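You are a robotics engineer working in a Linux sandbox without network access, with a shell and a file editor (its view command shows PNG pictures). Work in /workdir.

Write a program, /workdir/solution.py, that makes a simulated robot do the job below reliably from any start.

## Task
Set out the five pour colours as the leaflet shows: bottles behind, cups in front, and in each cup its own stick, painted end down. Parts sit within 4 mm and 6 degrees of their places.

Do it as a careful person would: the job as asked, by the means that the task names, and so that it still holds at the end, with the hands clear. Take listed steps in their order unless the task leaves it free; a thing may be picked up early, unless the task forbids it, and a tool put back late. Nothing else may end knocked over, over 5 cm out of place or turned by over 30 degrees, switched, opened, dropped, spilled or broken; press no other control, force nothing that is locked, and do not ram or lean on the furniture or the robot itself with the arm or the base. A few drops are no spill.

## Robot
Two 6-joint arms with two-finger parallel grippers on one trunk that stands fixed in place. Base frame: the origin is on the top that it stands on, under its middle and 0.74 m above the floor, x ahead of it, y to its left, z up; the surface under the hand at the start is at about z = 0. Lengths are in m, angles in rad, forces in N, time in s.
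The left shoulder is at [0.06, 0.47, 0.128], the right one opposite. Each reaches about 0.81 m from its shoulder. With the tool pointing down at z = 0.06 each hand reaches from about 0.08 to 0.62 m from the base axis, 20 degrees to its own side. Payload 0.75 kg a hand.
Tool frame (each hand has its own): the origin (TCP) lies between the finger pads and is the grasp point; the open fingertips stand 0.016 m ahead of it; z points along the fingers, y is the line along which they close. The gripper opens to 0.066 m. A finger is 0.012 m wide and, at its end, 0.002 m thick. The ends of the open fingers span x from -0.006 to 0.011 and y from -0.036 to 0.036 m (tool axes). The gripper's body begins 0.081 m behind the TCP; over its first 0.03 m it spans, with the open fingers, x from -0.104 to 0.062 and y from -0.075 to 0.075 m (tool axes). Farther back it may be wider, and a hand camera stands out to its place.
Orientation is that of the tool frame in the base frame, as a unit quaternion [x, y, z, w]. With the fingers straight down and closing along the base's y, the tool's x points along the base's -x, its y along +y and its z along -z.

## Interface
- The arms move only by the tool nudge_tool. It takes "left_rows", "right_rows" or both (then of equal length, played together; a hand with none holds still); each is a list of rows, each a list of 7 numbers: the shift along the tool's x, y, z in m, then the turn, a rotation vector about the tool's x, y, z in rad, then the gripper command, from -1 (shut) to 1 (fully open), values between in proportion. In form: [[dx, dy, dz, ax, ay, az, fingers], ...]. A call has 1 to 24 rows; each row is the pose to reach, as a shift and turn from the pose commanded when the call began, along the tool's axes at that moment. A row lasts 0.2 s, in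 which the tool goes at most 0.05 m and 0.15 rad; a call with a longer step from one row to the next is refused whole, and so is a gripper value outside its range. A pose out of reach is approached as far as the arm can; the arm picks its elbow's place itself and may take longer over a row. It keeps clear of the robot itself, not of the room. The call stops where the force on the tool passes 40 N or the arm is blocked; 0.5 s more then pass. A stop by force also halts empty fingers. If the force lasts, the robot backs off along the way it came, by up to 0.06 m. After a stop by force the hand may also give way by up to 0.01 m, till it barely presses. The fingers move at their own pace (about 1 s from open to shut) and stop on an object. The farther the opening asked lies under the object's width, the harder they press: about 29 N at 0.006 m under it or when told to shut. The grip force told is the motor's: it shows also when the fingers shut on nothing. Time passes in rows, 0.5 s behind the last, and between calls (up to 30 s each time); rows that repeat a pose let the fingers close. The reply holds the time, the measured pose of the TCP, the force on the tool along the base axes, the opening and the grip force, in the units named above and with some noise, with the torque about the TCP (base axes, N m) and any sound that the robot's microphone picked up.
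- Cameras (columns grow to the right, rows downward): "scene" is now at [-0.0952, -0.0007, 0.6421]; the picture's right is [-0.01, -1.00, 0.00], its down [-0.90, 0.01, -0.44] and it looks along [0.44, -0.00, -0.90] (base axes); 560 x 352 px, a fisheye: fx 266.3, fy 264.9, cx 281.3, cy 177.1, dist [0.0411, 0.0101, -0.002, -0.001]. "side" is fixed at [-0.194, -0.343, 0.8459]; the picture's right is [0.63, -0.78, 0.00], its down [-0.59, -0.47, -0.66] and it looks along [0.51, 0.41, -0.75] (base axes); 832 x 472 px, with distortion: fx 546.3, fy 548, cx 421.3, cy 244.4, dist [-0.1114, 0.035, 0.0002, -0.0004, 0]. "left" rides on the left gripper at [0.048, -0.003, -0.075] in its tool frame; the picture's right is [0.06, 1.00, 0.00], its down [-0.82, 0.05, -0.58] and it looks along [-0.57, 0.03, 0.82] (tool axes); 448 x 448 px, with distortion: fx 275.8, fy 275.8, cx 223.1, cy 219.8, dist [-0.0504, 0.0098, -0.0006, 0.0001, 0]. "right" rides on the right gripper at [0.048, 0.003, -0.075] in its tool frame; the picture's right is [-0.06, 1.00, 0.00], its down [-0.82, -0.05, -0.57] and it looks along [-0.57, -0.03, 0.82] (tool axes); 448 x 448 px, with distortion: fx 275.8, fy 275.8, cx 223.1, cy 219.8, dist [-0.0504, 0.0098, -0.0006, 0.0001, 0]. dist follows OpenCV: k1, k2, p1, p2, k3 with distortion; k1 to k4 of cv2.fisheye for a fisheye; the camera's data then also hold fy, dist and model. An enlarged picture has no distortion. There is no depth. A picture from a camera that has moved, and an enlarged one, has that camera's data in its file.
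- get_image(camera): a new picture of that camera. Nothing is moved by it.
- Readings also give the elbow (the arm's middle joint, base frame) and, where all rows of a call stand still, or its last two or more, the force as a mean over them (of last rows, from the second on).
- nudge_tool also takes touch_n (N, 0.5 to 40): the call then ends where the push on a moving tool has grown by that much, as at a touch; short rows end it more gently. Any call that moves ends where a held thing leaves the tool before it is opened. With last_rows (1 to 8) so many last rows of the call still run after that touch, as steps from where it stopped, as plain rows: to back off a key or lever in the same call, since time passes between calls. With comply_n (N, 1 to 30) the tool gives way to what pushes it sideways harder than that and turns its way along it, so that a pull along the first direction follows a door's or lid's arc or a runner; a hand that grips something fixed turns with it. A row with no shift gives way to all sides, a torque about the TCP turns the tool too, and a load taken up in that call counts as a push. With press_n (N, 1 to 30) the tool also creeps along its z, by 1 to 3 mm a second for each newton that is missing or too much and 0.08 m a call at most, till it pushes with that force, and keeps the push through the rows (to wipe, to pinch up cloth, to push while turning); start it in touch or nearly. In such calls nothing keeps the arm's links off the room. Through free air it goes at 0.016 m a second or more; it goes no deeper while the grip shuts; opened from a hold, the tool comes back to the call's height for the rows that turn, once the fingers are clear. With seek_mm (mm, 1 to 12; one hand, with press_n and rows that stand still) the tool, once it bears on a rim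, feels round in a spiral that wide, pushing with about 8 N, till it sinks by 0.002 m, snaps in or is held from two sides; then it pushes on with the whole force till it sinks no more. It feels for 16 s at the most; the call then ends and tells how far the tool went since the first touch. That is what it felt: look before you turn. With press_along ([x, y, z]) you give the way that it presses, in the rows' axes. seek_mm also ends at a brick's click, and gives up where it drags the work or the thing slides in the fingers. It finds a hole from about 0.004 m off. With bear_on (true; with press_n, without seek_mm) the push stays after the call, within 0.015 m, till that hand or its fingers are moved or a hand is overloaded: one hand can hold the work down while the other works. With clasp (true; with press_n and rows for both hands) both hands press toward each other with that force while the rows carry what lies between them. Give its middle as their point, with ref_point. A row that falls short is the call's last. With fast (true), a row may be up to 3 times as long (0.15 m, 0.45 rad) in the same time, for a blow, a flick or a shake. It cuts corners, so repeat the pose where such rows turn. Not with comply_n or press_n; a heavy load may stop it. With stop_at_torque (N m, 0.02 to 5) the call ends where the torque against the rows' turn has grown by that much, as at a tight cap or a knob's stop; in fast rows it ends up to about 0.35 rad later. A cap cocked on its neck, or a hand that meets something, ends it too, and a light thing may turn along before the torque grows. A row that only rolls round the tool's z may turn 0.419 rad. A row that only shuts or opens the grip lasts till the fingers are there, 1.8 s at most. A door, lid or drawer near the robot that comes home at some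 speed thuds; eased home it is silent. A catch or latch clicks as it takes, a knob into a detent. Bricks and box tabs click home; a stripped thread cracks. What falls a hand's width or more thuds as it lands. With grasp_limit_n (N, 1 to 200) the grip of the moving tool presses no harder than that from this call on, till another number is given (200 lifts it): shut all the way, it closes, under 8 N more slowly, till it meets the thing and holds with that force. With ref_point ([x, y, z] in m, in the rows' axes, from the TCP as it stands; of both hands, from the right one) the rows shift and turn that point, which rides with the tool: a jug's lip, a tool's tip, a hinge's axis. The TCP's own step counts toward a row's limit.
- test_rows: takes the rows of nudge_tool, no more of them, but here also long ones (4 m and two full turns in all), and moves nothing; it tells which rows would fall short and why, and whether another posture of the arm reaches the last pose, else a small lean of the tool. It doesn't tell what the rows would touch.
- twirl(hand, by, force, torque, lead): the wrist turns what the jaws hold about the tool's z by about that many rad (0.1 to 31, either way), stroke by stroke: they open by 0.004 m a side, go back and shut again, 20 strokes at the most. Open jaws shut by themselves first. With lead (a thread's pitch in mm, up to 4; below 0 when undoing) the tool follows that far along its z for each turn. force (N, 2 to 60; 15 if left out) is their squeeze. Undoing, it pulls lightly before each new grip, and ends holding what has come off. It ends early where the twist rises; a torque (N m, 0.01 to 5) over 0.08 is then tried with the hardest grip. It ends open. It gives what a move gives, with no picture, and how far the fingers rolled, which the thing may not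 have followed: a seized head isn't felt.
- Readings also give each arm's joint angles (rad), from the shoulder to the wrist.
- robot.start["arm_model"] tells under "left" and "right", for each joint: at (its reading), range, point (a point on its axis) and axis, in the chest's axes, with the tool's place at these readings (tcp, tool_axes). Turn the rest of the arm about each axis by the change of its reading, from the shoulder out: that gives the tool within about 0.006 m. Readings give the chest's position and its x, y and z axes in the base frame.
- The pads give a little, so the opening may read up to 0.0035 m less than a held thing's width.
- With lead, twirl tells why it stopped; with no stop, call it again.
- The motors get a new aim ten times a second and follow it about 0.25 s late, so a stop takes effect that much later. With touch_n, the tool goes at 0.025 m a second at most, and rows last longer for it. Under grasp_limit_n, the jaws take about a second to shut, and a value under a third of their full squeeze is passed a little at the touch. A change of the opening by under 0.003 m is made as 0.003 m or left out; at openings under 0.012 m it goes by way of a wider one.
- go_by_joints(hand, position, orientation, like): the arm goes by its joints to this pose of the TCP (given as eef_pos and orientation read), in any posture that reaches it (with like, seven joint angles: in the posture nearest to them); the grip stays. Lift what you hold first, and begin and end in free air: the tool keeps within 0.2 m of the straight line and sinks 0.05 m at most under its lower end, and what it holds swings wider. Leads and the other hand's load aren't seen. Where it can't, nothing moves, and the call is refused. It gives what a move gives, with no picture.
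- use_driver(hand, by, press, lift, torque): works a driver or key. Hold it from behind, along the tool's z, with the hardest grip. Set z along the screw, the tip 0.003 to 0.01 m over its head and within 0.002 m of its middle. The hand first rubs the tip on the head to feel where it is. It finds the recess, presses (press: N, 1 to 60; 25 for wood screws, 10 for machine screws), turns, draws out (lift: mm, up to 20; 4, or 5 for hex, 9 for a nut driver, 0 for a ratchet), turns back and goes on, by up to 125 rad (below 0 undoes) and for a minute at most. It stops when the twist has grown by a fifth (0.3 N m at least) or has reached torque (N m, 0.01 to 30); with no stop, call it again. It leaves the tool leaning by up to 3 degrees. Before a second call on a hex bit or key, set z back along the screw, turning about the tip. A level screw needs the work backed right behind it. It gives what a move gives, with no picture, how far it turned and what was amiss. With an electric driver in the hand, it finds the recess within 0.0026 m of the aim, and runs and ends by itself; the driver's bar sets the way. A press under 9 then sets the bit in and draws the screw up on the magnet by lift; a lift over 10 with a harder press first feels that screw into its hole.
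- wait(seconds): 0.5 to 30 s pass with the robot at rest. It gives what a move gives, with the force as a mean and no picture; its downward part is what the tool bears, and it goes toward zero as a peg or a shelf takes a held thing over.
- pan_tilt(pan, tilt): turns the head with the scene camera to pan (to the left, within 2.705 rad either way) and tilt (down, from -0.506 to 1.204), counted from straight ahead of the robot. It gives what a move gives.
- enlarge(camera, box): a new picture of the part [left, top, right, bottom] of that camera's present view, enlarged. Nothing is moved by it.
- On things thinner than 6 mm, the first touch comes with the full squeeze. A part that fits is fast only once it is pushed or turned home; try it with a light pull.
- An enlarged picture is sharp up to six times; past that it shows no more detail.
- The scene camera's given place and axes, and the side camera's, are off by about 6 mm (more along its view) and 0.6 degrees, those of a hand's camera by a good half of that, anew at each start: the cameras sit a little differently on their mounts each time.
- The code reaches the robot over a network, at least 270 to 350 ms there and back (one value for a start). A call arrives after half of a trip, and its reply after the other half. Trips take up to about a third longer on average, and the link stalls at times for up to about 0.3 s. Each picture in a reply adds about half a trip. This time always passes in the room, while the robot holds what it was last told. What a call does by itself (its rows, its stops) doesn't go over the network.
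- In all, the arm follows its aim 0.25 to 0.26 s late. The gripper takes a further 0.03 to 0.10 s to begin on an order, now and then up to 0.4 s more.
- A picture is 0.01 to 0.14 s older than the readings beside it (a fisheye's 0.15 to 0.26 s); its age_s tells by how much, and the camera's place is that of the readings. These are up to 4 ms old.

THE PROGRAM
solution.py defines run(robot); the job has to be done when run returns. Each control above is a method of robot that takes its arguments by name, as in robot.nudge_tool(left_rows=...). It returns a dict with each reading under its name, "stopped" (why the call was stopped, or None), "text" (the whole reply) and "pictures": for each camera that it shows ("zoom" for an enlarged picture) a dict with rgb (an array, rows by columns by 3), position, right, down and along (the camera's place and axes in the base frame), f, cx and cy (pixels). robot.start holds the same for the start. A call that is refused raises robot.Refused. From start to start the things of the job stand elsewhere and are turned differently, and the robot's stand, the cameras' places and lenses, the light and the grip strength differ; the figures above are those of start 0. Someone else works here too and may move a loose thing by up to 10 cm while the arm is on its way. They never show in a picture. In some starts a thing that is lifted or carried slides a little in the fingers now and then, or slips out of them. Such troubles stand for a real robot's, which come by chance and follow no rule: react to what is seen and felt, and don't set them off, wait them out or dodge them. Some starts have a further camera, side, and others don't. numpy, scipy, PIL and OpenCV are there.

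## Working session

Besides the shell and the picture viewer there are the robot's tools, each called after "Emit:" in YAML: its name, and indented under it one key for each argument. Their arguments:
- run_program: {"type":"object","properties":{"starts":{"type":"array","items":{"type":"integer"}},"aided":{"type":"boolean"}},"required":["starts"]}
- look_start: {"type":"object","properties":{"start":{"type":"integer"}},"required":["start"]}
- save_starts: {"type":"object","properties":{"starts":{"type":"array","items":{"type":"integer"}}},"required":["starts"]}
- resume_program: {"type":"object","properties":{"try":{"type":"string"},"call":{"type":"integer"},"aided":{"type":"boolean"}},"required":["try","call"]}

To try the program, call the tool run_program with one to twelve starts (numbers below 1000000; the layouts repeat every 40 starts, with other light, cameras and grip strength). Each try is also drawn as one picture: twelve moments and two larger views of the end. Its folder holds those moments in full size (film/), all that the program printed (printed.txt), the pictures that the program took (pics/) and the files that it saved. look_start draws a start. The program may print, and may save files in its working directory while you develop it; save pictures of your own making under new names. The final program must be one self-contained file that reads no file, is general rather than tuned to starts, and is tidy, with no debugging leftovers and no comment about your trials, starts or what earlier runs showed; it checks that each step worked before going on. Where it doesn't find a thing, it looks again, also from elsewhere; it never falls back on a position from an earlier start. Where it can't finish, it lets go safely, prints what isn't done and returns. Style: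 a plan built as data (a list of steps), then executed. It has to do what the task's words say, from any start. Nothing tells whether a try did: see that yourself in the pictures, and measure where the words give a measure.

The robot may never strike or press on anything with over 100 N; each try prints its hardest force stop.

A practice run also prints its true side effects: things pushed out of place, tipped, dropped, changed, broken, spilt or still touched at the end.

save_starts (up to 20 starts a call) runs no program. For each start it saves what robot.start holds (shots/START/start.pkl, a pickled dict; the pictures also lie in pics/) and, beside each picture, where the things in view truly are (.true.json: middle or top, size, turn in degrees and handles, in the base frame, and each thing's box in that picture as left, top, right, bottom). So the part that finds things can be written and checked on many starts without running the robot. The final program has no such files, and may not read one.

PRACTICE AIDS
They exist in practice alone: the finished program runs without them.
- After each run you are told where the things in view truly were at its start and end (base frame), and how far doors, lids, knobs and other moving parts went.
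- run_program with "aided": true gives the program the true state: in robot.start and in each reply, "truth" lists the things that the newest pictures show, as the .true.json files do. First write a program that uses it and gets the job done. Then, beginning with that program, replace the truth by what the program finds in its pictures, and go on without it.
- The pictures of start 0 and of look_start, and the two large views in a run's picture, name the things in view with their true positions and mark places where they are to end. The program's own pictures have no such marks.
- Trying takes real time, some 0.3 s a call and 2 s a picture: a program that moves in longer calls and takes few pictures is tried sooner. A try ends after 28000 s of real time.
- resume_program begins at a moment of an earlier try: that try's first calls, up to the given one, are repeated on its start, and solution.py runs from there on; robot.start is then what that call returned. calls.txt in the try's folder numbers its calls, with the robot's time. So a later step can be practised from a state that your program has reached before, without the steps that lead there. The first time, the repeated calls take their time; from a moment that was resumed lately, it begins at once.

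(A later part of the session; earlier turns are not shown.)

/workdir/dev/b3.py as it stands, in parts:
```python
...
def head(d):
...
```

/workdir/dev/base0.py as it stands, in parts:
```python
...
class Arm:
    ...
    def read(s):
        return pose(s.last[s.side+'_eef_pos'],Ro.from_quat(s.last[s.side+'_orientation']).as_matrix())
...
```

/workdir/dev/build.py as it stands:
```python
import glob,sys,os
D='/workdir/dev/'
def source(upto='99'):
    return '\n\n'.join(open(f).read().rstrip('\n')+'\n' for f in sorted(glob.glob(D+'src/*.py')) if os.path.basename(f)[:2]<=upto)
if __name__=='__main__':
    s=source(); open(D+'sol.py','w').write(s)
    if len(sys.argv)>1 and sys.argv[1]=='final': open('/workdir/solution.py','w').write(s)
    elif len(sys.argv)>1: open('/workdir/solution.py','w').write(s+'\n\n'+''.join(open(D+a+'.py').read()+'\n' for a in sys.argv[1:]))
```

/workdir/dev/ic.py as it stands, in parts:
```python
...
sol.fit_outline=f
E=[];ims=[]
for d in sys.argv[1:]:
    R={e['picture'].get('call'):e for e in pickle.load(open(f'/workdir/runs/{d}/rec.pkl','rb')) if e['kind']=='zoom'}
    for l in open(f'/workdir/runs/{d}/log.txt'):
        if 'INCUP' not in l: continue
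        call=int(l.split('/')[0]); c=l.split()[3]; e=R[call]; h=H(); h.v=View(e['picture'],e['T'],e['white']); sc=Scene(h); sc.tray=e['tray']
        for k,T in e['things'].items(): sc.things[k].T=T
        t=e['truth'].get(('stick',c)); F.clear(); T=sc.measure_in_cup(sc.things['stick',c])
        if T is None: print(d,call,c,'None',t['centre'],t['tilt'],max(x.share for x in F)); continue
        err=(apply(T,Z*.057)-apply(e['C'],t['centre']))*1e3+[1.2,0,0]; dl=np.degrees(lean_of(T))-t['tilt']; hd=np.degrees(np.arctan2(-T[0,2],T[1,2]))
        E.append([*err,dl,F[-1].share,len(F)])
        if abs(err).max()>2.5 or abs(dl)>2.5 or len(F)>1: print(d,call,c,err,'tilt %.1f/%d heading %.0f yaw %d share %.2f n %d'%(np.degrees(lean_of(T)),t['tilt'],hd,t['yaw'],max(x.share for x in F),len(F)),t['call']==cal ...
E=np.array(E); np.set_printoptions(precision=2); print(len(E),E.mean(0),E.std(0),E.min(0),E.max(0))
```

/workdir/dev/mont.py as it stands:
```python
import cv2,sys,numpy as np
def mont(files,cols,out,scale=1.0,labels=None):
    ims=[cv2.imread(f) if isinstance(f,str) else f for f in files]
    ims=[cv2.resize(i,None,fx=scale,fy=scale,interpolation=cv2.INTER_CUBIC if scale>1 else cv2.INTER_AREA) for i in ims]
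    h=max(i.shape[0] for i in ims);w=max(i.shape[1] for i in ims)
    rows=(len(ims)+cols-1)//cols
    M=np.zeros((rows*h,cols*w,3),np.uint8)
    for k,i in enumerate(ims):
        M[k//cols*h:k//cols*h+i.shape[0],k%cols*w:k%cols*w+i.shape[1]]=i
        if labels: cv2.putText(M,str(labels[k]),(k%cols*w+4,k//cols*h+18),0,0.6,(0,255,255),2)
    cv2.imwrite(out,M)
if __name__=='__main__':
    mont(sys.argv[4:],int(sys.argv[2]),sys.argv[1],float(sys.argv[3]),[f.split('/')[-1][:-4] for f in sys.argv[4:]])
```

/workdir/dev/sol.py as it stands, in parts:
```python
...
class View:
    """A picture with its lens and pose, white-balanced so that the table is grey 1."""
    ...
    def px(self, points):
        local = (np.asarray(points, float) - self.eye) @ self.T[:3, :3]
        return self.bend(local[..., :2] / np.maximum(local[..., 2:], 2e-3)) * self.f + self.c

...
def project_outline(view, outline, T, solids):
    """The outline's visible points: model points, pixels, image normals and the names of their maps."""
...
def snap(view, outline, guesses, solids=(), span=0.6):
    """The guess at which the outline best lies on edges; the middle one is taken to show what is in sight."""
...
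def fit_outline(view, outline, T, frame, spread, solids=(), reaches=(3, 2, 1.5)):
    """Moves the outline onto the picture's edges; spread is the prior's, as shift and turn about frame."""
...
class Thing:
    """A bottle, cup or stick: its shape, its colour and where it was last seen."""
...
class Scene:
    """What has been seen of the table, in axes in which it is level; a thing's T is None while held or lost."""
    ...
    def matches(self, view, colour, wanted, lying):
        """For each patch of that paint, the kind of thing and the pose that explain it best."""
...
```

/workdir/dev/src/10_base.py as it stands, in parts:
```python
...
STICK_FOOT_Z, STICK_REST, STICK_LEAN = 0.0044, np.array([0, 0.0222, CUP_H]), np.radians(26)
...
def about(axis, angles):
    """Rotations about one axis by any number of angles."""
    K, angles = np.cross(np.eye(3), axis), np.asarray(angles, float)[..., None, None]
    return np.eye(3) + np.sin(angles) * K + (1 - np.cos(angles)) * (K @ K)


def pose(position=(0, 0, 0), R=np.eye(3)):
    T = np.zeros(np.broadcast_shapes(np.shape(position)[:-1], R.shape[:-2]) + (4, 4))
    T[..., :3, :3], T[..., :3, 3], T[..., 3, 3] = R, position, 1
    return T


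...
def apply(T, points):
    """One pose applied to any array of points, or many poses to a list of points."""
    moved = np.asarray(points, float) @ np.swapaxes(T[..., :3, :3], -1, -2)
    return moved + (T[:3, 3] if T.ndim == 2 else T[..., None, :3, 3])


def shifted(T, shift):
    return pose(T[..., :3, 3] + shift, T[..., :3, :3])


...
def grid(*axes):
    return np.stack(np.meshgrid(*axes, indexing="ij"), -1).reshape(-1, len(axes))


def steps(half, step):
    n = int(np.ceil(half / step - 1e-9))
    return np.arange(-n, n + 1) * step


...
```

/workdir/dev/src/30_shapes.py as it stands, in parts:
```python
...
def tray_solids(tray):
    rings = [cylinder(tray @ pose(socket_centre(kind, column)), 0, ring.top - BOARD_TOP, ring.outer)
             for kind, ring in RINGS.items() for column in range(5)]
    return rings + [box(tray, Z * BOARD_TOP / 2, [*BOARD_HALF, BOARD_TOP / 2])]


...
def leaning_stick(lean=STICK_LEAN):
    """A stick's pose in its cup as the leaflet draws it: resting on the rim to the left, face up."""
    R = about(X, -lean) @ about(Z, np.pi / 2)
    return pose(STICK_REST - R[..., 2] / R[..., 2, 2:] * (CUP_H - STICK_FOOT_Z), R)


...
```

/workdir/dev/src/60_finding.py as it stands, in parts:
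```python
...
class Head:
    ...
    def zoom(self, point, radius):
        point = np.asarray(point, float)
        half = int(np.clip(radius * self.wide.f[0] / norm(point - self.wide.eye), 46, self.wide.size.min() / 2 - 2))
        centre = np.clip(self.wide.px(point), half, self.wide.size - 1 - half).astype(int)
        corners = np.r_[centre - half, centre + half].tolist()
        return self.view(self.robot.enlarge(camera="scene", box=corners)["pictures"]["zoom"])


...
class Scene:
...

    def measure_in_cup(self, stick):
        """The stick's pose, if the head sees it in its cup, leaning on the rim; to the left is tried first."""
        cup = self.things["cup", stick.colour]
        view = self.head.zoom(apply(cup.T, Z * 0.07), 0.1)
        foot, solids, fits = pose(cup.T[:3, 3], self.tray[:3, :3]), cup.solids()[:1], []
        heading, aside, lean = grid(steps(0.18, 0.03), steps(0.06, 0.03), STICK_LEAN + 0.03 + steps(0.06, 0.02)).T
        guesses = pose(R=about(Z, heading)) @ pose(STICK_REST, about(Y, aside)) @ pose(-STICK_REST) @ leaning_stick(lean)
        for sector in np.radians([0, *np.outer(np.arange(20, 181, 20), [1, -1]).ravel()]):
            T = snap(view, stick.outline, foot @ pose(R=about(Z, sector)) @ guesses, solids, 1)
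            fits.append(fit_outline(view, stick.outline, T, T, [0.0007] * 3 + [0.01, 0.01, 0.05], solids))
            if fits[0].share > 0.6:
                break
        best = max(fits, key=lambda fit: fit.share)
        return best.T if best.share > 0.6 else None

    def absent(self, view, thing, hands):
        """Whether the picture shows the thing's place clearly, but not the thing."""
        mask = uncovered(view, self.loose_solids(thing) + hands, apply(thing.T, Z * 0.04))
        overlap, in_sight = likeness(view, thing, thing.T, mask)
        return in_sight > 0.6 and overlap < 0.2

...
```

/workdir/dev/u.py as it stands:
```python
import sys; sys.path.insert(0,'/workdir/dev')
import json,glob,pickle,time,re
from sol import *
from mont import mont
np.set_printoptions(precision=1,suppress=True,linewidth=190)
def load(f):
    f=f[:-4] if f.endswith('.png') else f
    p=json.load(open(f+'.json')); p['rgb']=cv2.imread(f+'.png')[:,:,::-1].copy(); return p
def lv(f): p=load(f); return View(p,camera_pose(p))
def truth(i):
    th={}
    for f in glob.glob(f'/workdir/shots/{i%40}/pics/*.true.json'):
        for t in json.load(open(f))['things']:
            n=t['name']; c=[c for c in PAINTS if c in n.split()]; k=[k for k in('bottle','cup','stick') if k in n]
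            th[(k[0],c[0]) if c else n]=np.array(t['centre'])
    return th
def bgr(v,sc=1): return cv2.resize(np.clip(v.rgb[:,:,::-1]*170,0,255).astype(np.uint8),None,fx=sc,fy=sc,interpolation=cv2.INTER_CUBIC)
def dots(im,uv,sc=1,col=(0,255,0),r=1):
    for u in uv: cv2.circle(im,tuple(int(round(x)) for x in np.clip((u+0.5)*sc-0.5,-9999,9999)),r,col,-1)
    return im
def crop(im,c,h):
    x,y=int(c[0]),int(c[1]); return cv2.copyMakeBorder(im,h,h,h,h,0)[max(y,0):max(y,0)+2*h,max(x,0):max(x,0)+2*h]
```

```bash
cd /workdir/dev; python3 - <<'E'
p='src/60_finding.py'; s=open(p).read()
a=s.index('    def measure_in_cup'); b=s.index('    def absent')
s=s[:a]+'''    def measure_in_cup(self, stick):
        """The stick's pose, if the head sees it in its cup, leaning on the rim; to the left is tried first."""
        cup = self.things["cup", stick.colour]
        view = self.head.zoom(apply(cup.T, Z * 0.07), 0.1)
        rim = fit_outline(view, cup.outline, cup.T, cup.T, [0.002] * 3 + [0.001] * 3, tray_solids(self.tray))
        foot, solids, fits = pose(rim.T[:3, 3], self.tray[:3, :3]), cup.solids()[:1], []
        heading, aside, lean = grid(steps(0.18, 0.03), steps(0.06, 0.03), STICK_LEAN + 0.03 + steps(0.06, 0.02)).T
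        guesses = pose(R=about(Z, heading)) @ pose(STICK_REST, about(Y, aside)) @ pose(-STICK_REST) @ leaning_stick(lean)
        for sector in np.radians([0, *np.outer(np.arange(20, 181, 20), [1, -1]).ravel()]):
            T = snap(view, stick.outline, foot @ pose(R=about(Z, sector)) @ guesses, solids, 1)
            fits.append(fit_outline(view, stick.outline, T, T, [0.002] * 3 + [0.02, 0.02, 0.1], solids))
            if fits[0].share > 0.6:
                break
        best = max(fits, key=lambda fit: fit.share)
        return shifted(best.T, (cup.T - rim.T)[:3, 3]) if best.share > 0.6 else None

'''+s[b:]
open(p,'w').write(s)
E
sed -i 's/abs(err).max()>2.5 or abs(dl)>2.5 or len(F)>1/abs(err).max()>3 or abs(dl)>4 or len(F)>2 or F[-1].share<.75/; s/max(x.share for x in F)/max(x.share for x in F[1:])/g' ic.py
python3 build.py; python3 ic.py 015_start1 015_start4 015_start5 015_start7 015_start8 015_start13
```

```text
015_start1 512 violet [-1.  -1.8 -2.2] tilt 31.6/26 heading -7 yaw 0 share 0.75 n 2 True
015_start1 591 gold [1.5 0.1 0.7] tilt 26.0/27 heading -1 yaw -5 share 0.69 n 2 True
015_start1 647 berry [2.3 3.3 1.5] tilt 30.0/31 heading 2 yaw -177 share 0.65 n 2 True
015_start1 651 violet [-1.  -1.8 -2.2] tilt 31.6/26 heading -8 yaw 0 share 0.78 n 2 True
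015_start1 652 berry [2.4 3.8 2. ] tilt 29.4/31 heading 4 yaw -177 share 0.69 n 2 True
015_start1 653 gold [0.9 0.2 0.9] tilt 25.8/27 heading 0 yaw -5 share 0.63 n 2 True
015_start4 463 teal [ 0.8  1.5 -0.4] tilt 25.4/26 heading 4 yaw -178 share 0.63 n 2 True
015_start4 568 gold [ 2.4  1.  -1.6] tilt 29.4/26 heading -3 yaw 0 share 0.65 n 2 True
015_start4 600 teal [-12.7 -19.5  -2.6] tilt 28.5/26 heading 116 yaw -178 share 0.67 n 20 True
015_start4 601 violet [-1.8 -1.5  0.3] tilt 30.4/27 heading -4 yaw 2 share 0.73 n 2 True
015_start4 602 berry [0.3 1.3 3.2] tilt 24.6/27 heading 9 yaw -177 share 0.77 n 2 True
015_start4 603 gold [ 1.5 -0.3 -2.7] tilt 31.9/26 heading -8 yaw 0 share 0.71 n 2 True
015_start4 634 violet [-1.9 -1.5  0.1] tilt 30.5/27 heading -4 yaw 2 share 0.73 n 2 True
015_start4 636 gold [ 0.9 -0.4 -2. ] tilt 29.0/26 heading -2 yaw 0 share 0.67 n 2 True
015_start4 754 violet [0.7 0.9 1. ] tilt 31.3/31 heading -2 yaw -1 share 0.66 n 2 True
015_start4 759 gold [ 0.9 -0.8 -3. ] tilt 31.7/26 heading -8 yaw 0 share 0.73 n 2 True
015_start5 464 teal [ -9.6 -18.5   2.3] tilt 26.8/31 heading 111 yaw 7 share 0.85 n 20 True
015_start5 488 teal [ 0.4 -1.5 -0.3] tilt 28.6/25 heading -4 yaw -1 share 0.73 n 2 True
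015_start5 513 teal [2.4 2.9 0.7] tilt 30.5/31 heading 4 yaw 3 share 0.60 n 2 True
015_start5 559 violet [-0.3 -2.3 -1.6] tilt 31.0/26 heading -5 yaw 3 share 0.78 n 2 True
015_start5 622 gold [-0.1 -0.8 -1.7] tilt 32.0/27 heading -7 yaw 5 share 0.67 n 2 True
015_start5 668 teal [2.6 3.1 0.7] tilt 30.7/31 heading 3 yaw 3 share 0.60 n 2 True
015_start5 669 violet [-0.2 -2.3 -1.6] tilt 31.1/26 heading -5 yaw 3 share 0.80 n 2 True
015_start5 671 gold [-0.2 -1.  -1.8] tilt 31.9/27 heading -7 yaw 5 share 0.71 n 2 True
015_start5 700 teal [ -9.8 -18.    1.5] tilt 27.6/31 heading 113 yaw 3 share 0.77 n 20 True
015_start5 701 violet [-0.2 -2.3 -1.6] tilt 31.1/26 heading -5 yaw 3 share 0.80 n 2 True
015_start5 702 berry [0.4 1.6 2.7] tilt 24.7/27 heading 8 yaw 179 share 0.69 n 2 True
015_start5 703 gold [-0.1 -0.8 -1.8] tilt 32.0/27 heading -7 yaw 5 share 0.69 n 2 True
015_start5 731 berry [ 1.6 -0.   1.9] tilt 29.0/31 heading 9 yaw -175 share 0.74 n 2 True
015_start5 734 teal [1.9 2.5 1.2] tilt 30.4/31 heading 4 yaw 3 share 0.62 n 2 True
015_start5 735 violet [-0.3 -2.3 -1.8] tilt 31.1/26 heading -5 yaw 3 share 0.80 n 2 True
015_start5 737 gold [-0.3 -1.  -1.8] tilt 31.9/27 heading -7 yaw 5 share 0.71 n 2 True
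015_start7 429 teal None [0.261, 0.141, 0.065] 31 0.5625
015_start7 456 teal [-14.9 -10.2   1.7] tilt 30.0/31 heading 92 yaw 0 share 0.77 n 20 True
015_start7 482 teal [1.8 3.8 0.3] tilt 31.2/31 heading 3 yaw 4 share 0.79 n 2 True
015_start7 509 teal [ 0.2  2.3 -0.3] tilt 31.9/31 heading -1 yaw -1 share 0.62 n 2 True
015_start7 537 teal [-20.7  -6.    3.5] tilt 26.1/31 heading 99 yaw -11 share 0.71 n 20 True
015_start7 580 violet [1.4 0.9 1.2] tilt 25.8/27 heading 6 yaw -2 share 0.67 n 2 True
015_start7 690 teal [-19.8  -7.2   2.2] tilt 27.2/31 heading 82 yaw -11 share 0.62 n 20 True
015_start7 721 teal [ 0.8  1.5 -0.8] tilt 31.8/31 heading -2 yaw 1 share 0.68 n 2 True
015_start7 747 teal [-15.5 -11.7   1. ] tilt 30.6/31 heading 92 yaw -3 share 0.70 n 20 True
015_start7 774 teal [-15.2 -14.8   1.2] tilt 31.2/31 heading 90 yaw -3 share 0.69 n 20 True
015_start7 855 violet [1.3 0.9 1.3] tilt 25.7/27 heading 6 yaw -2 share 0.67 n 2 True
015_start7 1019 violet [1.1 1.3 1.9] tilt 25.2/27 heading 7 yaw -2 share 0.70 n 2 True
015_start8 512 violet [-0.5 -2.  -1.5] tilt 31.1/28 heading -2 yaw -3 share 0.69 n 2 True
015_start8 621 violet [-0.5 -2.  -1.6] tilt 31.2/28 heading -2 yaw -3 share 0.69 n 2 True
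015_start13 410 violet [0.  1.6 2.8] tilt 24.7/27 heading 10 yaw 2 share 0.71 n 2 True
015_start13 514 berry [0.  1.2 1.1] tilt 24.7/26 heading 9 yaw 3 share 0.68 n 2 True
015_start13 518 violet [0.1 1.6 2.7] tilt 24.7/27 heading 9 yaw 2 share 0.73 n 2 True
015_start13 519 berry [-0.   1.2  1.1] tilt 24.7/26 heading 9 yaw 3 share 0.70 n 2 True
015_start13 551 violet [0.2 2.  2.2] tilt 27.5/31 heading 14 yaw 6 share 0.75 n 2 True
106 [-0.85 -0.79  0.49  0.7   0.74  3.36] [4.23 4.11 1.46 2.66 0.12 4.75] [-20.7  -19.54  -2.98  -4.88   0.33   2.  ] [ 2.63  3.83  3.47  5.87  0.96 20.  ]
```

```bash
cd /workdir/dev; cat > ic3.py <<'E'
from u import *
import sol
C=[]
for d in ['015_start1','015_start4','015_start5','015_start7','015_start8','015_start13']:
    R={e['picture'].get('call'):e for e in pickle.load(open(f'/workdir/runs/{d}/rec.pkl','rb')) if e['kind']=='zoom'}
    for l in open(f'/workdir/runs/{d}/log.txt'):
        if 'INCUP' not in l: continue
        call=int(l.split('/')[0]); c=l.split()[3]; e=R[call]; t=e['truth']['stick',c]
        yaw=np.radians((t['yaw']+90)%180-90)
        T=pose(apply(e['C'],np.array(t['centre'])-[.0012,0,0]),e['tray'][:3,:3]@about(Z,yaw)@about(X,-np.radians(t['tilt']))@about(Z,np.pi/2))@pose(-Z*.057)
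        C.append((View(e['picture'],e['T'],e['white']),T,c,Thing('cup',c).solids(e['things']['cup',c])[:1]))
C=C[::2]
for W,Th in [(.014,.002),(.014,.001),(.014,0),(.013,.002),(.013,.001),(.012,.002),(.015,0)]:
    sol.STICK_W,sol.STICK_T=W,Th; sh=[]
    for v,T,c,so in C:
        st=Thing('stick',c); T=snap(v,st.outline,shifted(T,grid(steps(.002,.0003),steps(.002,.0003),[0])),so,1)
        sh.append(fit_outline(v,st.outline,T,T,[.002]*3+[.01]*3,so).share)
    print(W,Th,'%.2f %.2f'%(np.mean(sh),np.percentile(sh,10)))
sol.STICK_W,sol.STICK_T=.014,.002
ims=[]
for v,T,c,so in C[::9]:
    st=Thing('stick',c); T=snap(v,st.outline,shifted(T,grid(steps(.002,.0003),steps(.002,.0003),[0])),so,1); T=fit_outline(v,st.outline,T,T,[.002]*3+[.01]*3,so).T
    ims.append(crop(dots(bgr(v,3),project_outline(v,st.outline,T,so)[1],3),v.px(apply(T,Z*.07))*3,200))
mont(ims,3,'/tmp/m.png')
E
python3 ic3.py
```

```text
0.014 0.002 0.77 0.64
0.014 0.001 0.79 0.68
0.014 0 0.83 0.76
0.013 0.002 0.81 0.63
0.013 0.001 0.78 0.65
0.012 0.002 0.80 0.61
0.015 0 0.80 0.66
```

View /tmp/m.png

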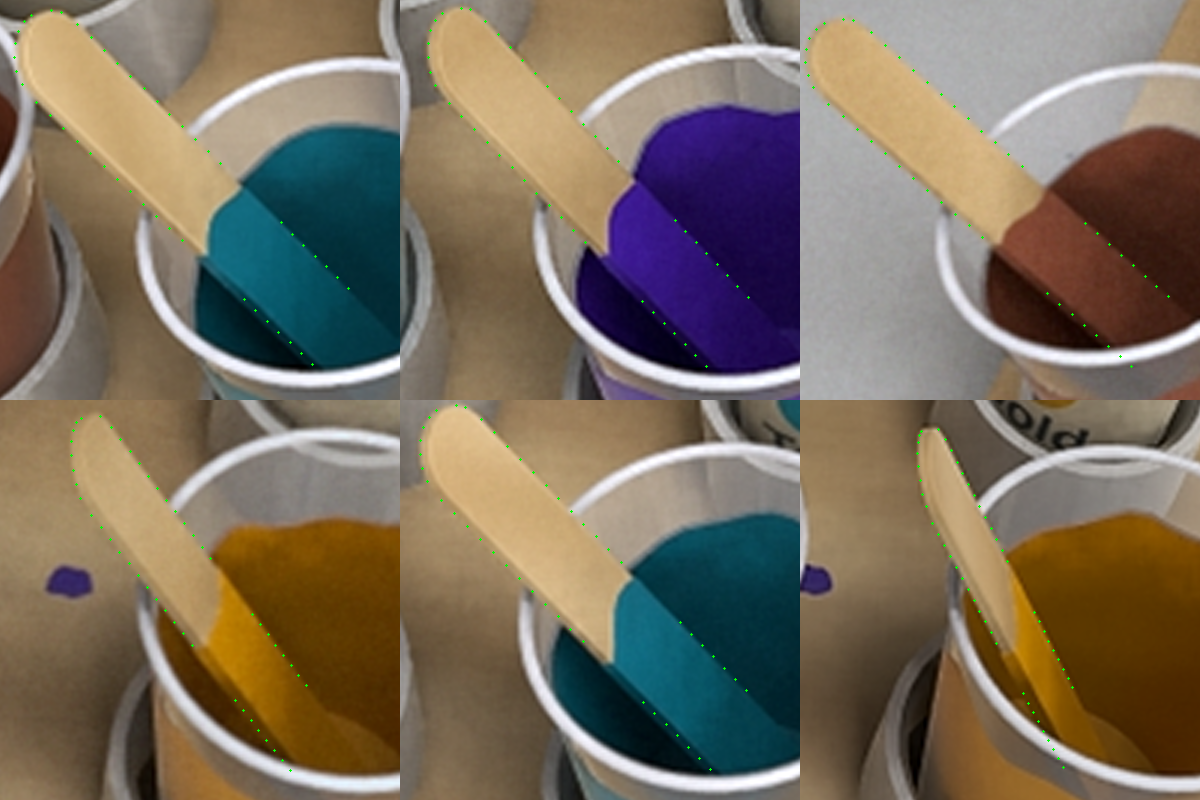

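```bash
cd /workdir/dev; python3 - <<'E'
s=open('ic.py').read()
s=s.replace("h.v=View(e['picture'],","h.v=View(small(e['picture']),")
s=s.replace("E=[];ims=[]","""E=[];ims=[]
import os
K=float(os.environ.get('K',1))
def small(p):
    n=int(560*K); k=n/560; p=dict(p); p['rgb']=cv2.resize(np.asarray(p['rgb']),(n,n),interpolation=cv2.INTER_AREA); p['f']*=k
    if 'fy' in p: p['fy']*=k
    p['cx']=(p['cx']+.5)*k-.5; p['cy']=(p['cy']+.5)*k-.5; return p
""")
open('ic.py','w').write(s)
E
for k in 0.62 0.5; do K=$k python3 ic.py 015_start1 015_start4 015_start5 015_start7 015_start8 015_start13 | tail -12; done
```

```text
015_start7 690 teal [ 2.   3.5 -0.1] tilt 33.0/31 heading -12 yaw -11 share 0.86 n 20 True
015_start7 691 violet [-0.7 -3.2 -2.1] tilt 31.9/27 heading -9 yaw -2 share 0.82 n 2 True
015_start7 721 teal [2.9 6.2 1.3] tilt 31.1/31 heading -1 yaw 1 share 0.76 n 2 True
015_start7 747 teal [2.7 4.4 1.3] tilt 33.4/31 heading -7 yaw -3 share 0.86 n 2 True
015_start7 774 teal [2.9 6.3 2.8] tilt 30.0/31 heading -2 yaw -3 share 0.80 n 2 True
015_start7 855 violet [-0.6 -3.2 -2. ] tilt 31.8/27 heading -9 yaw -2 share 0.84 n 2 True
015_start7 856 berry [0.4 1.2 2. ] tilt 26.1/27 heading 9 yaw 3 share 0.73 n 2 True
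015_start7 1019 violet [-0.7 -3.2 -2. ] tilt 31.8/27 heading -9 yaw -2 share 0.82 n 2 True
015_start7 1020 berry [0.4 1.2 2.1] tilt 26.1/27 heading 9 yaw 3 share 0.73 n 2 True
015_start8 617 berry [-0.8  1.3  1.3] tilt 25.8/26 heading 7 yaw 2 share 0.73 n 2 True
015_start8 622 berry [-0.8  1.3  1.3] tilt 25.9/26 heading 7 yaw 2 share 0.73 n 2 True
107 [0.45 0.82 0.58 0.4  0.85 2.34] [0.99 1.97 1.13 2.04 0.09 2.44] [-1.7  -3.21 -2.1  -5.18  0.44  2.  ] [ 2.86  6.3   3.47  5.51  0.96 20.  ]
015_start5 669 violet [ 1.7  0.6 -1. ] tilt 31.9/26 heading -6 yaw 3 share 0.84 n 2 True
015_start5 700 teal [1.9 3.  1.5] tilt 31.1/31 heading 3 yaw 3 share 0.88 n 2 True
015_start7 429 teal [0.7 4.6 2. ] tilt 31.5/31 heading -5 yaw -2 share 0.82 n 2 True
015_start7 456 teal [2.5 8.2 4.6] tilt 27.5/31 heading 4 yaw 0 share 0.82 n 2 True
015_start7 482 teal [1.1 8.3 3.8] tilt 26.0/31 heading 14 yaw 4 share 0.80 n 2 True
015_start7 509 teal [2.1 8.3 3.1] tilt 28.7/31 heading 2 yaw -1 share 0.80 n 2 True
015_start7 537 teal [1.3 4.1 0.3] tilt 31.5/31 heading -10 yaw -11 share 0.86 n 20 True
015_start7 690 teal [ 0.9  3.4 -0.1] tilt 32.9/31 heading -12 yaw -11 share 0.86 n 20 True
015_start7 721 teal [2.3 9.  3.8] tilt 26.4/31 heading 8 yaw 1 share 0.82 n 2 True
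015_start7 747 teal [2.2 6.9 3.6] tilt 28.6/31 heading 0 yaw -3 share 0.88 n 2 True
015_start7 774 teal [2.3 7.4 4.2] tilt 27.7/31 heading 1 yaw -3 share 0.84 n 2 True
107 [ 0.47  1.3   0.94 -0.39  0.89  2.34] [0.89 2.11 1.16 1.85 0.09 2.44] [-1.39 -2.72 -1.69 -5.    0.31  2.  ] [ 2.53  8.99  4.61  5.94  0.96 20.  ]
```

```bash
cd /workdir/runs; python3 - <<'E'
import glob,re,numpy as np
for d in sorted(glob.glob('01[1-5]_*')):
    last=''
    for l in open(d+'/log.txt'):
        if 'STEP' in l: last=l.split('(')[1][:32]
        if ' hold ' in l:
            v=np.array([float(x) for x in re.findall(r'-?\d+\.\d*',l.split('[')[1])])
            if 'True' not in l or abs(v[:3]).max()>4 or abs(v[3:]).max()>90: print(d,last,l.strip())
        if 'REVIEW' in l or 'STOPPED' in l: print(d,l.strip()[:170])
E
```

```text
011_start0 310/631s   REVIEW [('the berry cup', 'err [-0.4 -0.2  0. ] tilt 0.0/0')]
011_start0 kind='stick', colour='gold', col 531/1051s    hold True [ 5.9  1.   1.7 -4.2 53.   4.2]
011_start2 572/1084s   REVIEW [('the gold stick', 'err [ 4.4 -0.7  1. ] tilt 90.0/102')]
011_start2 kind='stick', colour='berry', co 621/1178s    hold False [ 0.  0.  0. -0. -0. -0.]
011_start6 kind='stick', colour='gold', col 524/1049s    hold False [ 0.  0.  0.  0. -0. -0.]
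011_start6 kind='stick', colour='berry', co 558/1122s    hold True [  1.5  -0.1   6.1   0.4 110.4   4.3]
011_start9 kind='stick', colour='teal', col 471/870s    hold True [  4.2   1.8   2.  -18.5  44.6   9.4]
011_start9 kind='stick', colour='copper', c 526/969s    hold True [ -4.6  -1.6   5.4   4.  -78.4 -18.1]
011_start9 kind='stick', colour='gold', col 585/1071s    hold True [  4.4  -1.8   1.   14.7 -32.6  15.2]
011_start9 kind='stick', colour='gold', col 592/1079s    hold True [ -0.5   1.7 -12.3 -11.8  64.4   2.3]
011_start9 kind='stick', colour='gold', col 605/1095s    hold True [ 2.5  0.7 -5.  -0.6 23.5 23.6]
011_start9 622/1119s   REVIEW [('the gold stick', '')]
011_start9 kind='stick', colour='berry', co 659/1182s    hold False [ 0.  0.  0. -0. -0. -0.]
015_start1 kind='stick', colour='copper', c 538/1194s    hold True [-2.9  0.1 -5.4  0.1 10.1  2.2]
015_start1 kind='stick', colour='berry', co 631/1408s    hold None [ 0.  0.  0.  0.  0. -0.]
015_start1 kind='stick', colour='berry', co 635/1417s    hold False [ 0.  0.  0.  0.  0. -0.]
015_start1 kind='stick', colour='berry', co 640/1425s    hold False [ 0.  0.  0.  0.  0. -0.]
015_start13 kind='bottle', colour='teal', co 118/267s    hold True [ 1.4  0.1  4.8 -4.2  5.   1.4]
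015_start13 kind='bottle', colour='copper',  215/479s    hold True [ 0.5 -0.3 14.7  5.  -5.1  0.1]
015_start13 kind='stick', colour='gold', col 470/1063s    hold False [0. 0. 0. 0. 0. 0.]
015_start13 kind='stick', colour='gold', col 475/1071s    hold False [0. 0. 0. 0. 0. 0.]
015_start13 kind='stick', colour='violet', c 531/1202s    hold None [ 0.  0.  0.  0.  0. -0.]
015_start13 kind='stick', colour='violet', c 536/1213s    hold False [ 0.  0.  0.  0.  0. -0.]
015_start13 kind='stick', colour='violet', c 539/1216s    hold False [ 0.  0.  0.  0.  0. -0.]
015_start4 kind='bottle', colour='teal', co 161/367s    hold True [ 0.1 -0.   5.8  0.4  0.7 -0.2]
015_start4 kind='stick', colour='violet', c 487/1068s    hold True [-1.6 -0.1 -4.9  2.2  9.7  3.1]
015_start4 kind='stick', colour='berry', co 614/1347s    hold None [ 0.  0.  0.  0.  0. -0.]
015_start4 kind='stick', colour='berry', co 619/1358s    hold False [ 0.  0.  0.  0.  0. -0.]
015_start4 kind='stick', colour='berry', co 622/1362s    hold False [ 0.  0.  0.  0.  0. -0.]
015_start4 kind='stick', colour='teal', col 646/1412s    hold False [ 0.  0.  0.  0.  0. -0.]
015_start4 kind='stick', colour='teal', col 652/1419s    hold False [ 0.  0.  0.  0.  0. -0.]
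015_start4 kind='stick', colour='violet', c 738/1528s    hold None [ 0.  0.  0. -0.  0. -0.]
015_start4 kind='stick', colour='violet', c 742/1536s    hold False [ 0.  0.  0. -0.  0. -0.]
015_start4 kind='stick', colour='violet', c 745/1540s    hold False [ 0.  0.  0. -0.  0. -0.]
015_start5 231/516s REPLY nudge_tool STOPPED stopped in row 6 (left hand): the held thing left the tool; the commanded pose is now the measured one ["left joints allow a turn about 
015_start5 kind='bottle', colour='copper',  242/540s    hold False [ 0.  0.  0. -0.  0.  0.]
015_start5 kind='bottle', colour='copper',  245/545s    hold False [ 0.  0.  0. -0.  0.  0.]
015_start5 kind='cup', colour='copper', col 412/859s    hold True [-0.  -0.2 -5.3  2.   1.9  0. ]
015_start5 426/886s   REVIEW [('the copper bottle', 'err [ 0.6  0.8 -0.5] tilt 90.0/90')]
015_start5 kind='stick', colour='teal', col 473/984s    hold True [  7.5   0.2   4.1  -0.1 106.7  -6.1]
015_start5 kind='stick', colour='teal', col 498/1036s    hold None [ 0.  0.  0. -0. -0. -0.]
015_start5 kind='stick', colour='teal', col 502/1044s    hold False [ 0.  0.  0. -0. -0. -0.]
015_start5 kind='stick', colour='teal', col 506/1050s    hold False [ 0.  0.  0. -0. -0. -0.]
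015_start5 kind='stick', colour='violet', c 541/1133s    hold True [-1.3  0.1 -6.  -1.  13.1 -1.9]
015_start5 kind='stick', colour='violet', c 546/1143s    hold True [ 1.9 -0.1  4.5 -0.3 -1.4 -0.7]
015_start5 kind='stick', colour='berry', co 716/1499s    hold None [ 0.  0.  0. -0.  0.  0.]
015_start5 kind='stick', colour='berry', co 720/1507s    hold False [ 0.  0.  0. -0.  0.  0.]
015_start5 kind='stick', colour='berry', co 724/1513s    hold False [ 0.  0.  0. -0.  0.  0.]
015_start7 kind='stick', colour='teal', col 415/901s    hold None [ 0.  0.  0. -0.  0.  0.]
015_start7 kind='stick', colour='teal', col 419/909s    hold False [ 0.  0.  0. -0.  0.  0.]
015_start7 kind='stick', colour='teal', col 422/913s    hold False [ 0.  0.  0. -0.  0.  0.]
015_start7 kind='stick', colour='teal', col 441/958s    hold None [0. 0. 0. 0. 0. 0.]
015_start7 kind='stick', colour='teal', col 445/967s    hold False [0. 0. 0. 0. 0. 0.]
015_start7 kind='stick', colour='teal', col 449/972s    hold False [0. 0. 0. 0. 0. 0.]
015_start7 kind='stick', colour='teal', col 467/1015s    hold None [ 0.  0.  0.  0. -0.  0.]
015_start7 kind='stick', colour='teal', col 471/1023s    hold False [ 0.  0.  0.  0. -0.  0.]
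015_start7 kind='stick', colour='teal', col 475/1029s    hold False [ 0.  0.  0.  0. -0.  0.]
015_start7 kind='stick', colour='teal', col 493/1073s    hold None [ 0.  0.  0.  0.  0. -0.]
015_start7 kind='stick', colour='teal', col 497/1081s    hold False [ 0.  0.  0.  0.  0. -0.]
015_start7 kind='stick', colour='teal', col 502/1089s    hold False [ 0.  0.  0.  0.  0. -0.]
015_start7 kind='stick', colour='teal', col 521/1133s    hold None [ 0.  0.  0. -0.  0. -0.]
015_start7 kind='stick', colour='teal', col 525/1142s    hold False [ 0.  0.  0. -0.  0. -0.]
015_start7 kind='stick', colour='teal', col 530/1149s    hold False [ 0.  0.  0. -0.  0. -0.]
015_start7 kind='stick', colour='gold', col 642/1418s    hold True [ 1.6  0.2 -8.4  3.2 43.6 17.7]
015_start7 kind='stick', colour='teal', col 705/1554s    hold None [ 0.  0.  0. -0.  0. -0.]
015_start7 kind='stick', colour='teal', col 709/1562s    hold False [ 0.  0.  0. -0.  0. -0.]
015_start7 kind='stick', colour='teal', col 712/1566s    hold False [ 0.  0.  0. -0.  0. -0.]
015_start7 kind='stick', colour='teal', col 733/1616s    hold None [ 0.  0.  0. -0. -0. -0.]
015_start7 kind='stick', colour='teal', col 737/1624s    hold False [ 0.  0.  0. -0. -0. -0.]
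015_start7 kind='stick', colour='teal', col 740/1628s    hold False [ 0.  0.  0. -0. -0. -0.]
015_start7 kind='stick', colour='teal', col 759/1673s    hold None [ 0.  0.  0. -0.  0. -0.]
015_start7 kind='stick', colour='teal', col 763/1681s    hold False [ 0.  0.  0. -0.  0. -0.]
015_start7 kind='stick', colour='teal', col 767/1687s    hold False [ 0.  0.  0. -0.  0. -0.]
015_start7 kind='stick', colour='teal', col 792/1736s    hold False [ 0.  0.  0. -0.  0.  0.]
015_start7 kind='stick', colour='teal', col 798/1744s    hold False [ 0.  0.  0. -0.  0.  0.]
015_start7 kind='stick', colour='teal', col 817/1778s    hold False [ 0.  0.  0.  0.  0. -0.]
015_start7 kind='stick', colour='teal', col 823/1786s    hold False [ 0.  0.  0.  0.  0. -0.]
015_start7 kind='stick', colour='teal', col 843/1823s    hold False [ 0.  0.  0. -0.  0.  0.]
015_start7 kind='stick', colour='teal', col 849/1830s    hold False [ 0.  0.  0. -0.  0.  0.]
015_start7 kind='stick', colour='teal', col 875/1871s    hold False [ 0.  0.  0.  0.  0. -0.]
015_start7 kind='stick', colour='teal', col 881/1878s    hold False [ 0.  0.  0.  0.  0. -0.]
015_start7 kind='stick', colour='teal', col 901/1915s    hold False [ 0.  0.  0.  0. -0. -0.]
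015_start7 kind='stick', colour='teal', col 907/1922s    hold False [ 0.  0.  0.  0. -0. -0.]
015_start7 kind='stick', colour='teal', col 928/1961s    hold False [ 0.  0.  0. -0.  0.  0.]
015_start7 kind='stick', colour='teal', col 934/1968s    hold False [ 0.  0.  0. -0.  0.  0.]
015_start7 kind='stick', colour='teal', col 954/2004s    hold False [ 0.  0.  0.  0. -0.  0.]
015_start7 kind='stick', colour='teal', col 960/2012s    hold False [ 0.  0.  0.  0. -0.  0.]
015_start7 kind='stick', colour='teal', col 980/2048s    hold False [ 0.  0.  0. -0.  0. -0.]
015_start7 kind='stick', colour='teal', col 986/2055s    hold False [ 0.  0.  0. -0.  0. -0.]
015_start7 kind='stick', colour='teal', col 1007/2093s    hold False [ 0.  0.  0.  0. -0. -0.]
015_start7 kind='stick', colour='teal', col 1013/2101s    hold False [ 0.  0.  0.  0. -0. -0.]
015_start8 kind='stick', colour='gold', col 573/1285s    hold True [ 1.2 -0.2 -4.6  7.9 25.5 16.6]
015_start8 kind='stick', colour='berry', co 607/1363s    hold None [ 0.  0.  0. -0.  0.  0.]
```

```bash
cd /workdir/dev; cat > lo.py <<'E'
from u import *
R=[e for e in pickle.load(open(f'/workdir/runs/015_start5/rec.pkl','rb')) if e['kind']=='zoom' and 250<e['picture']['call']<262]
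ims=[]
for e in R:
    v=View(e['picture'],e['T'],e['white']); sc=Scene(None); sc.tray=e['tray']; sc.card=e['card']; sc.rack=e['rack']
    for k,T in e['things'].items(): sc.things[k].T=T
    th=sc.things['bottle','copper']; th.T=None; im=bgr(v)
    for m in sc.matches(v,'copper',[th],True):
        print(e['picture']['call'],'%.2f'%m.score,m.T[:3,3]*1e3,m.T[:3,2]*100); dots(im,project_outline(v,th.outline,m.T,[])[1])
    ims.append(im)
mont(ims,3,'/tmp/m.png')
E
python3 lo.py
```

```text
255 0.43 [370.4 498.6  15.5] [ 45.3 -89.1   0. ]
256 0.54 [416.  520.4  15.5] [ 18.2 -98.3   0. ]
```

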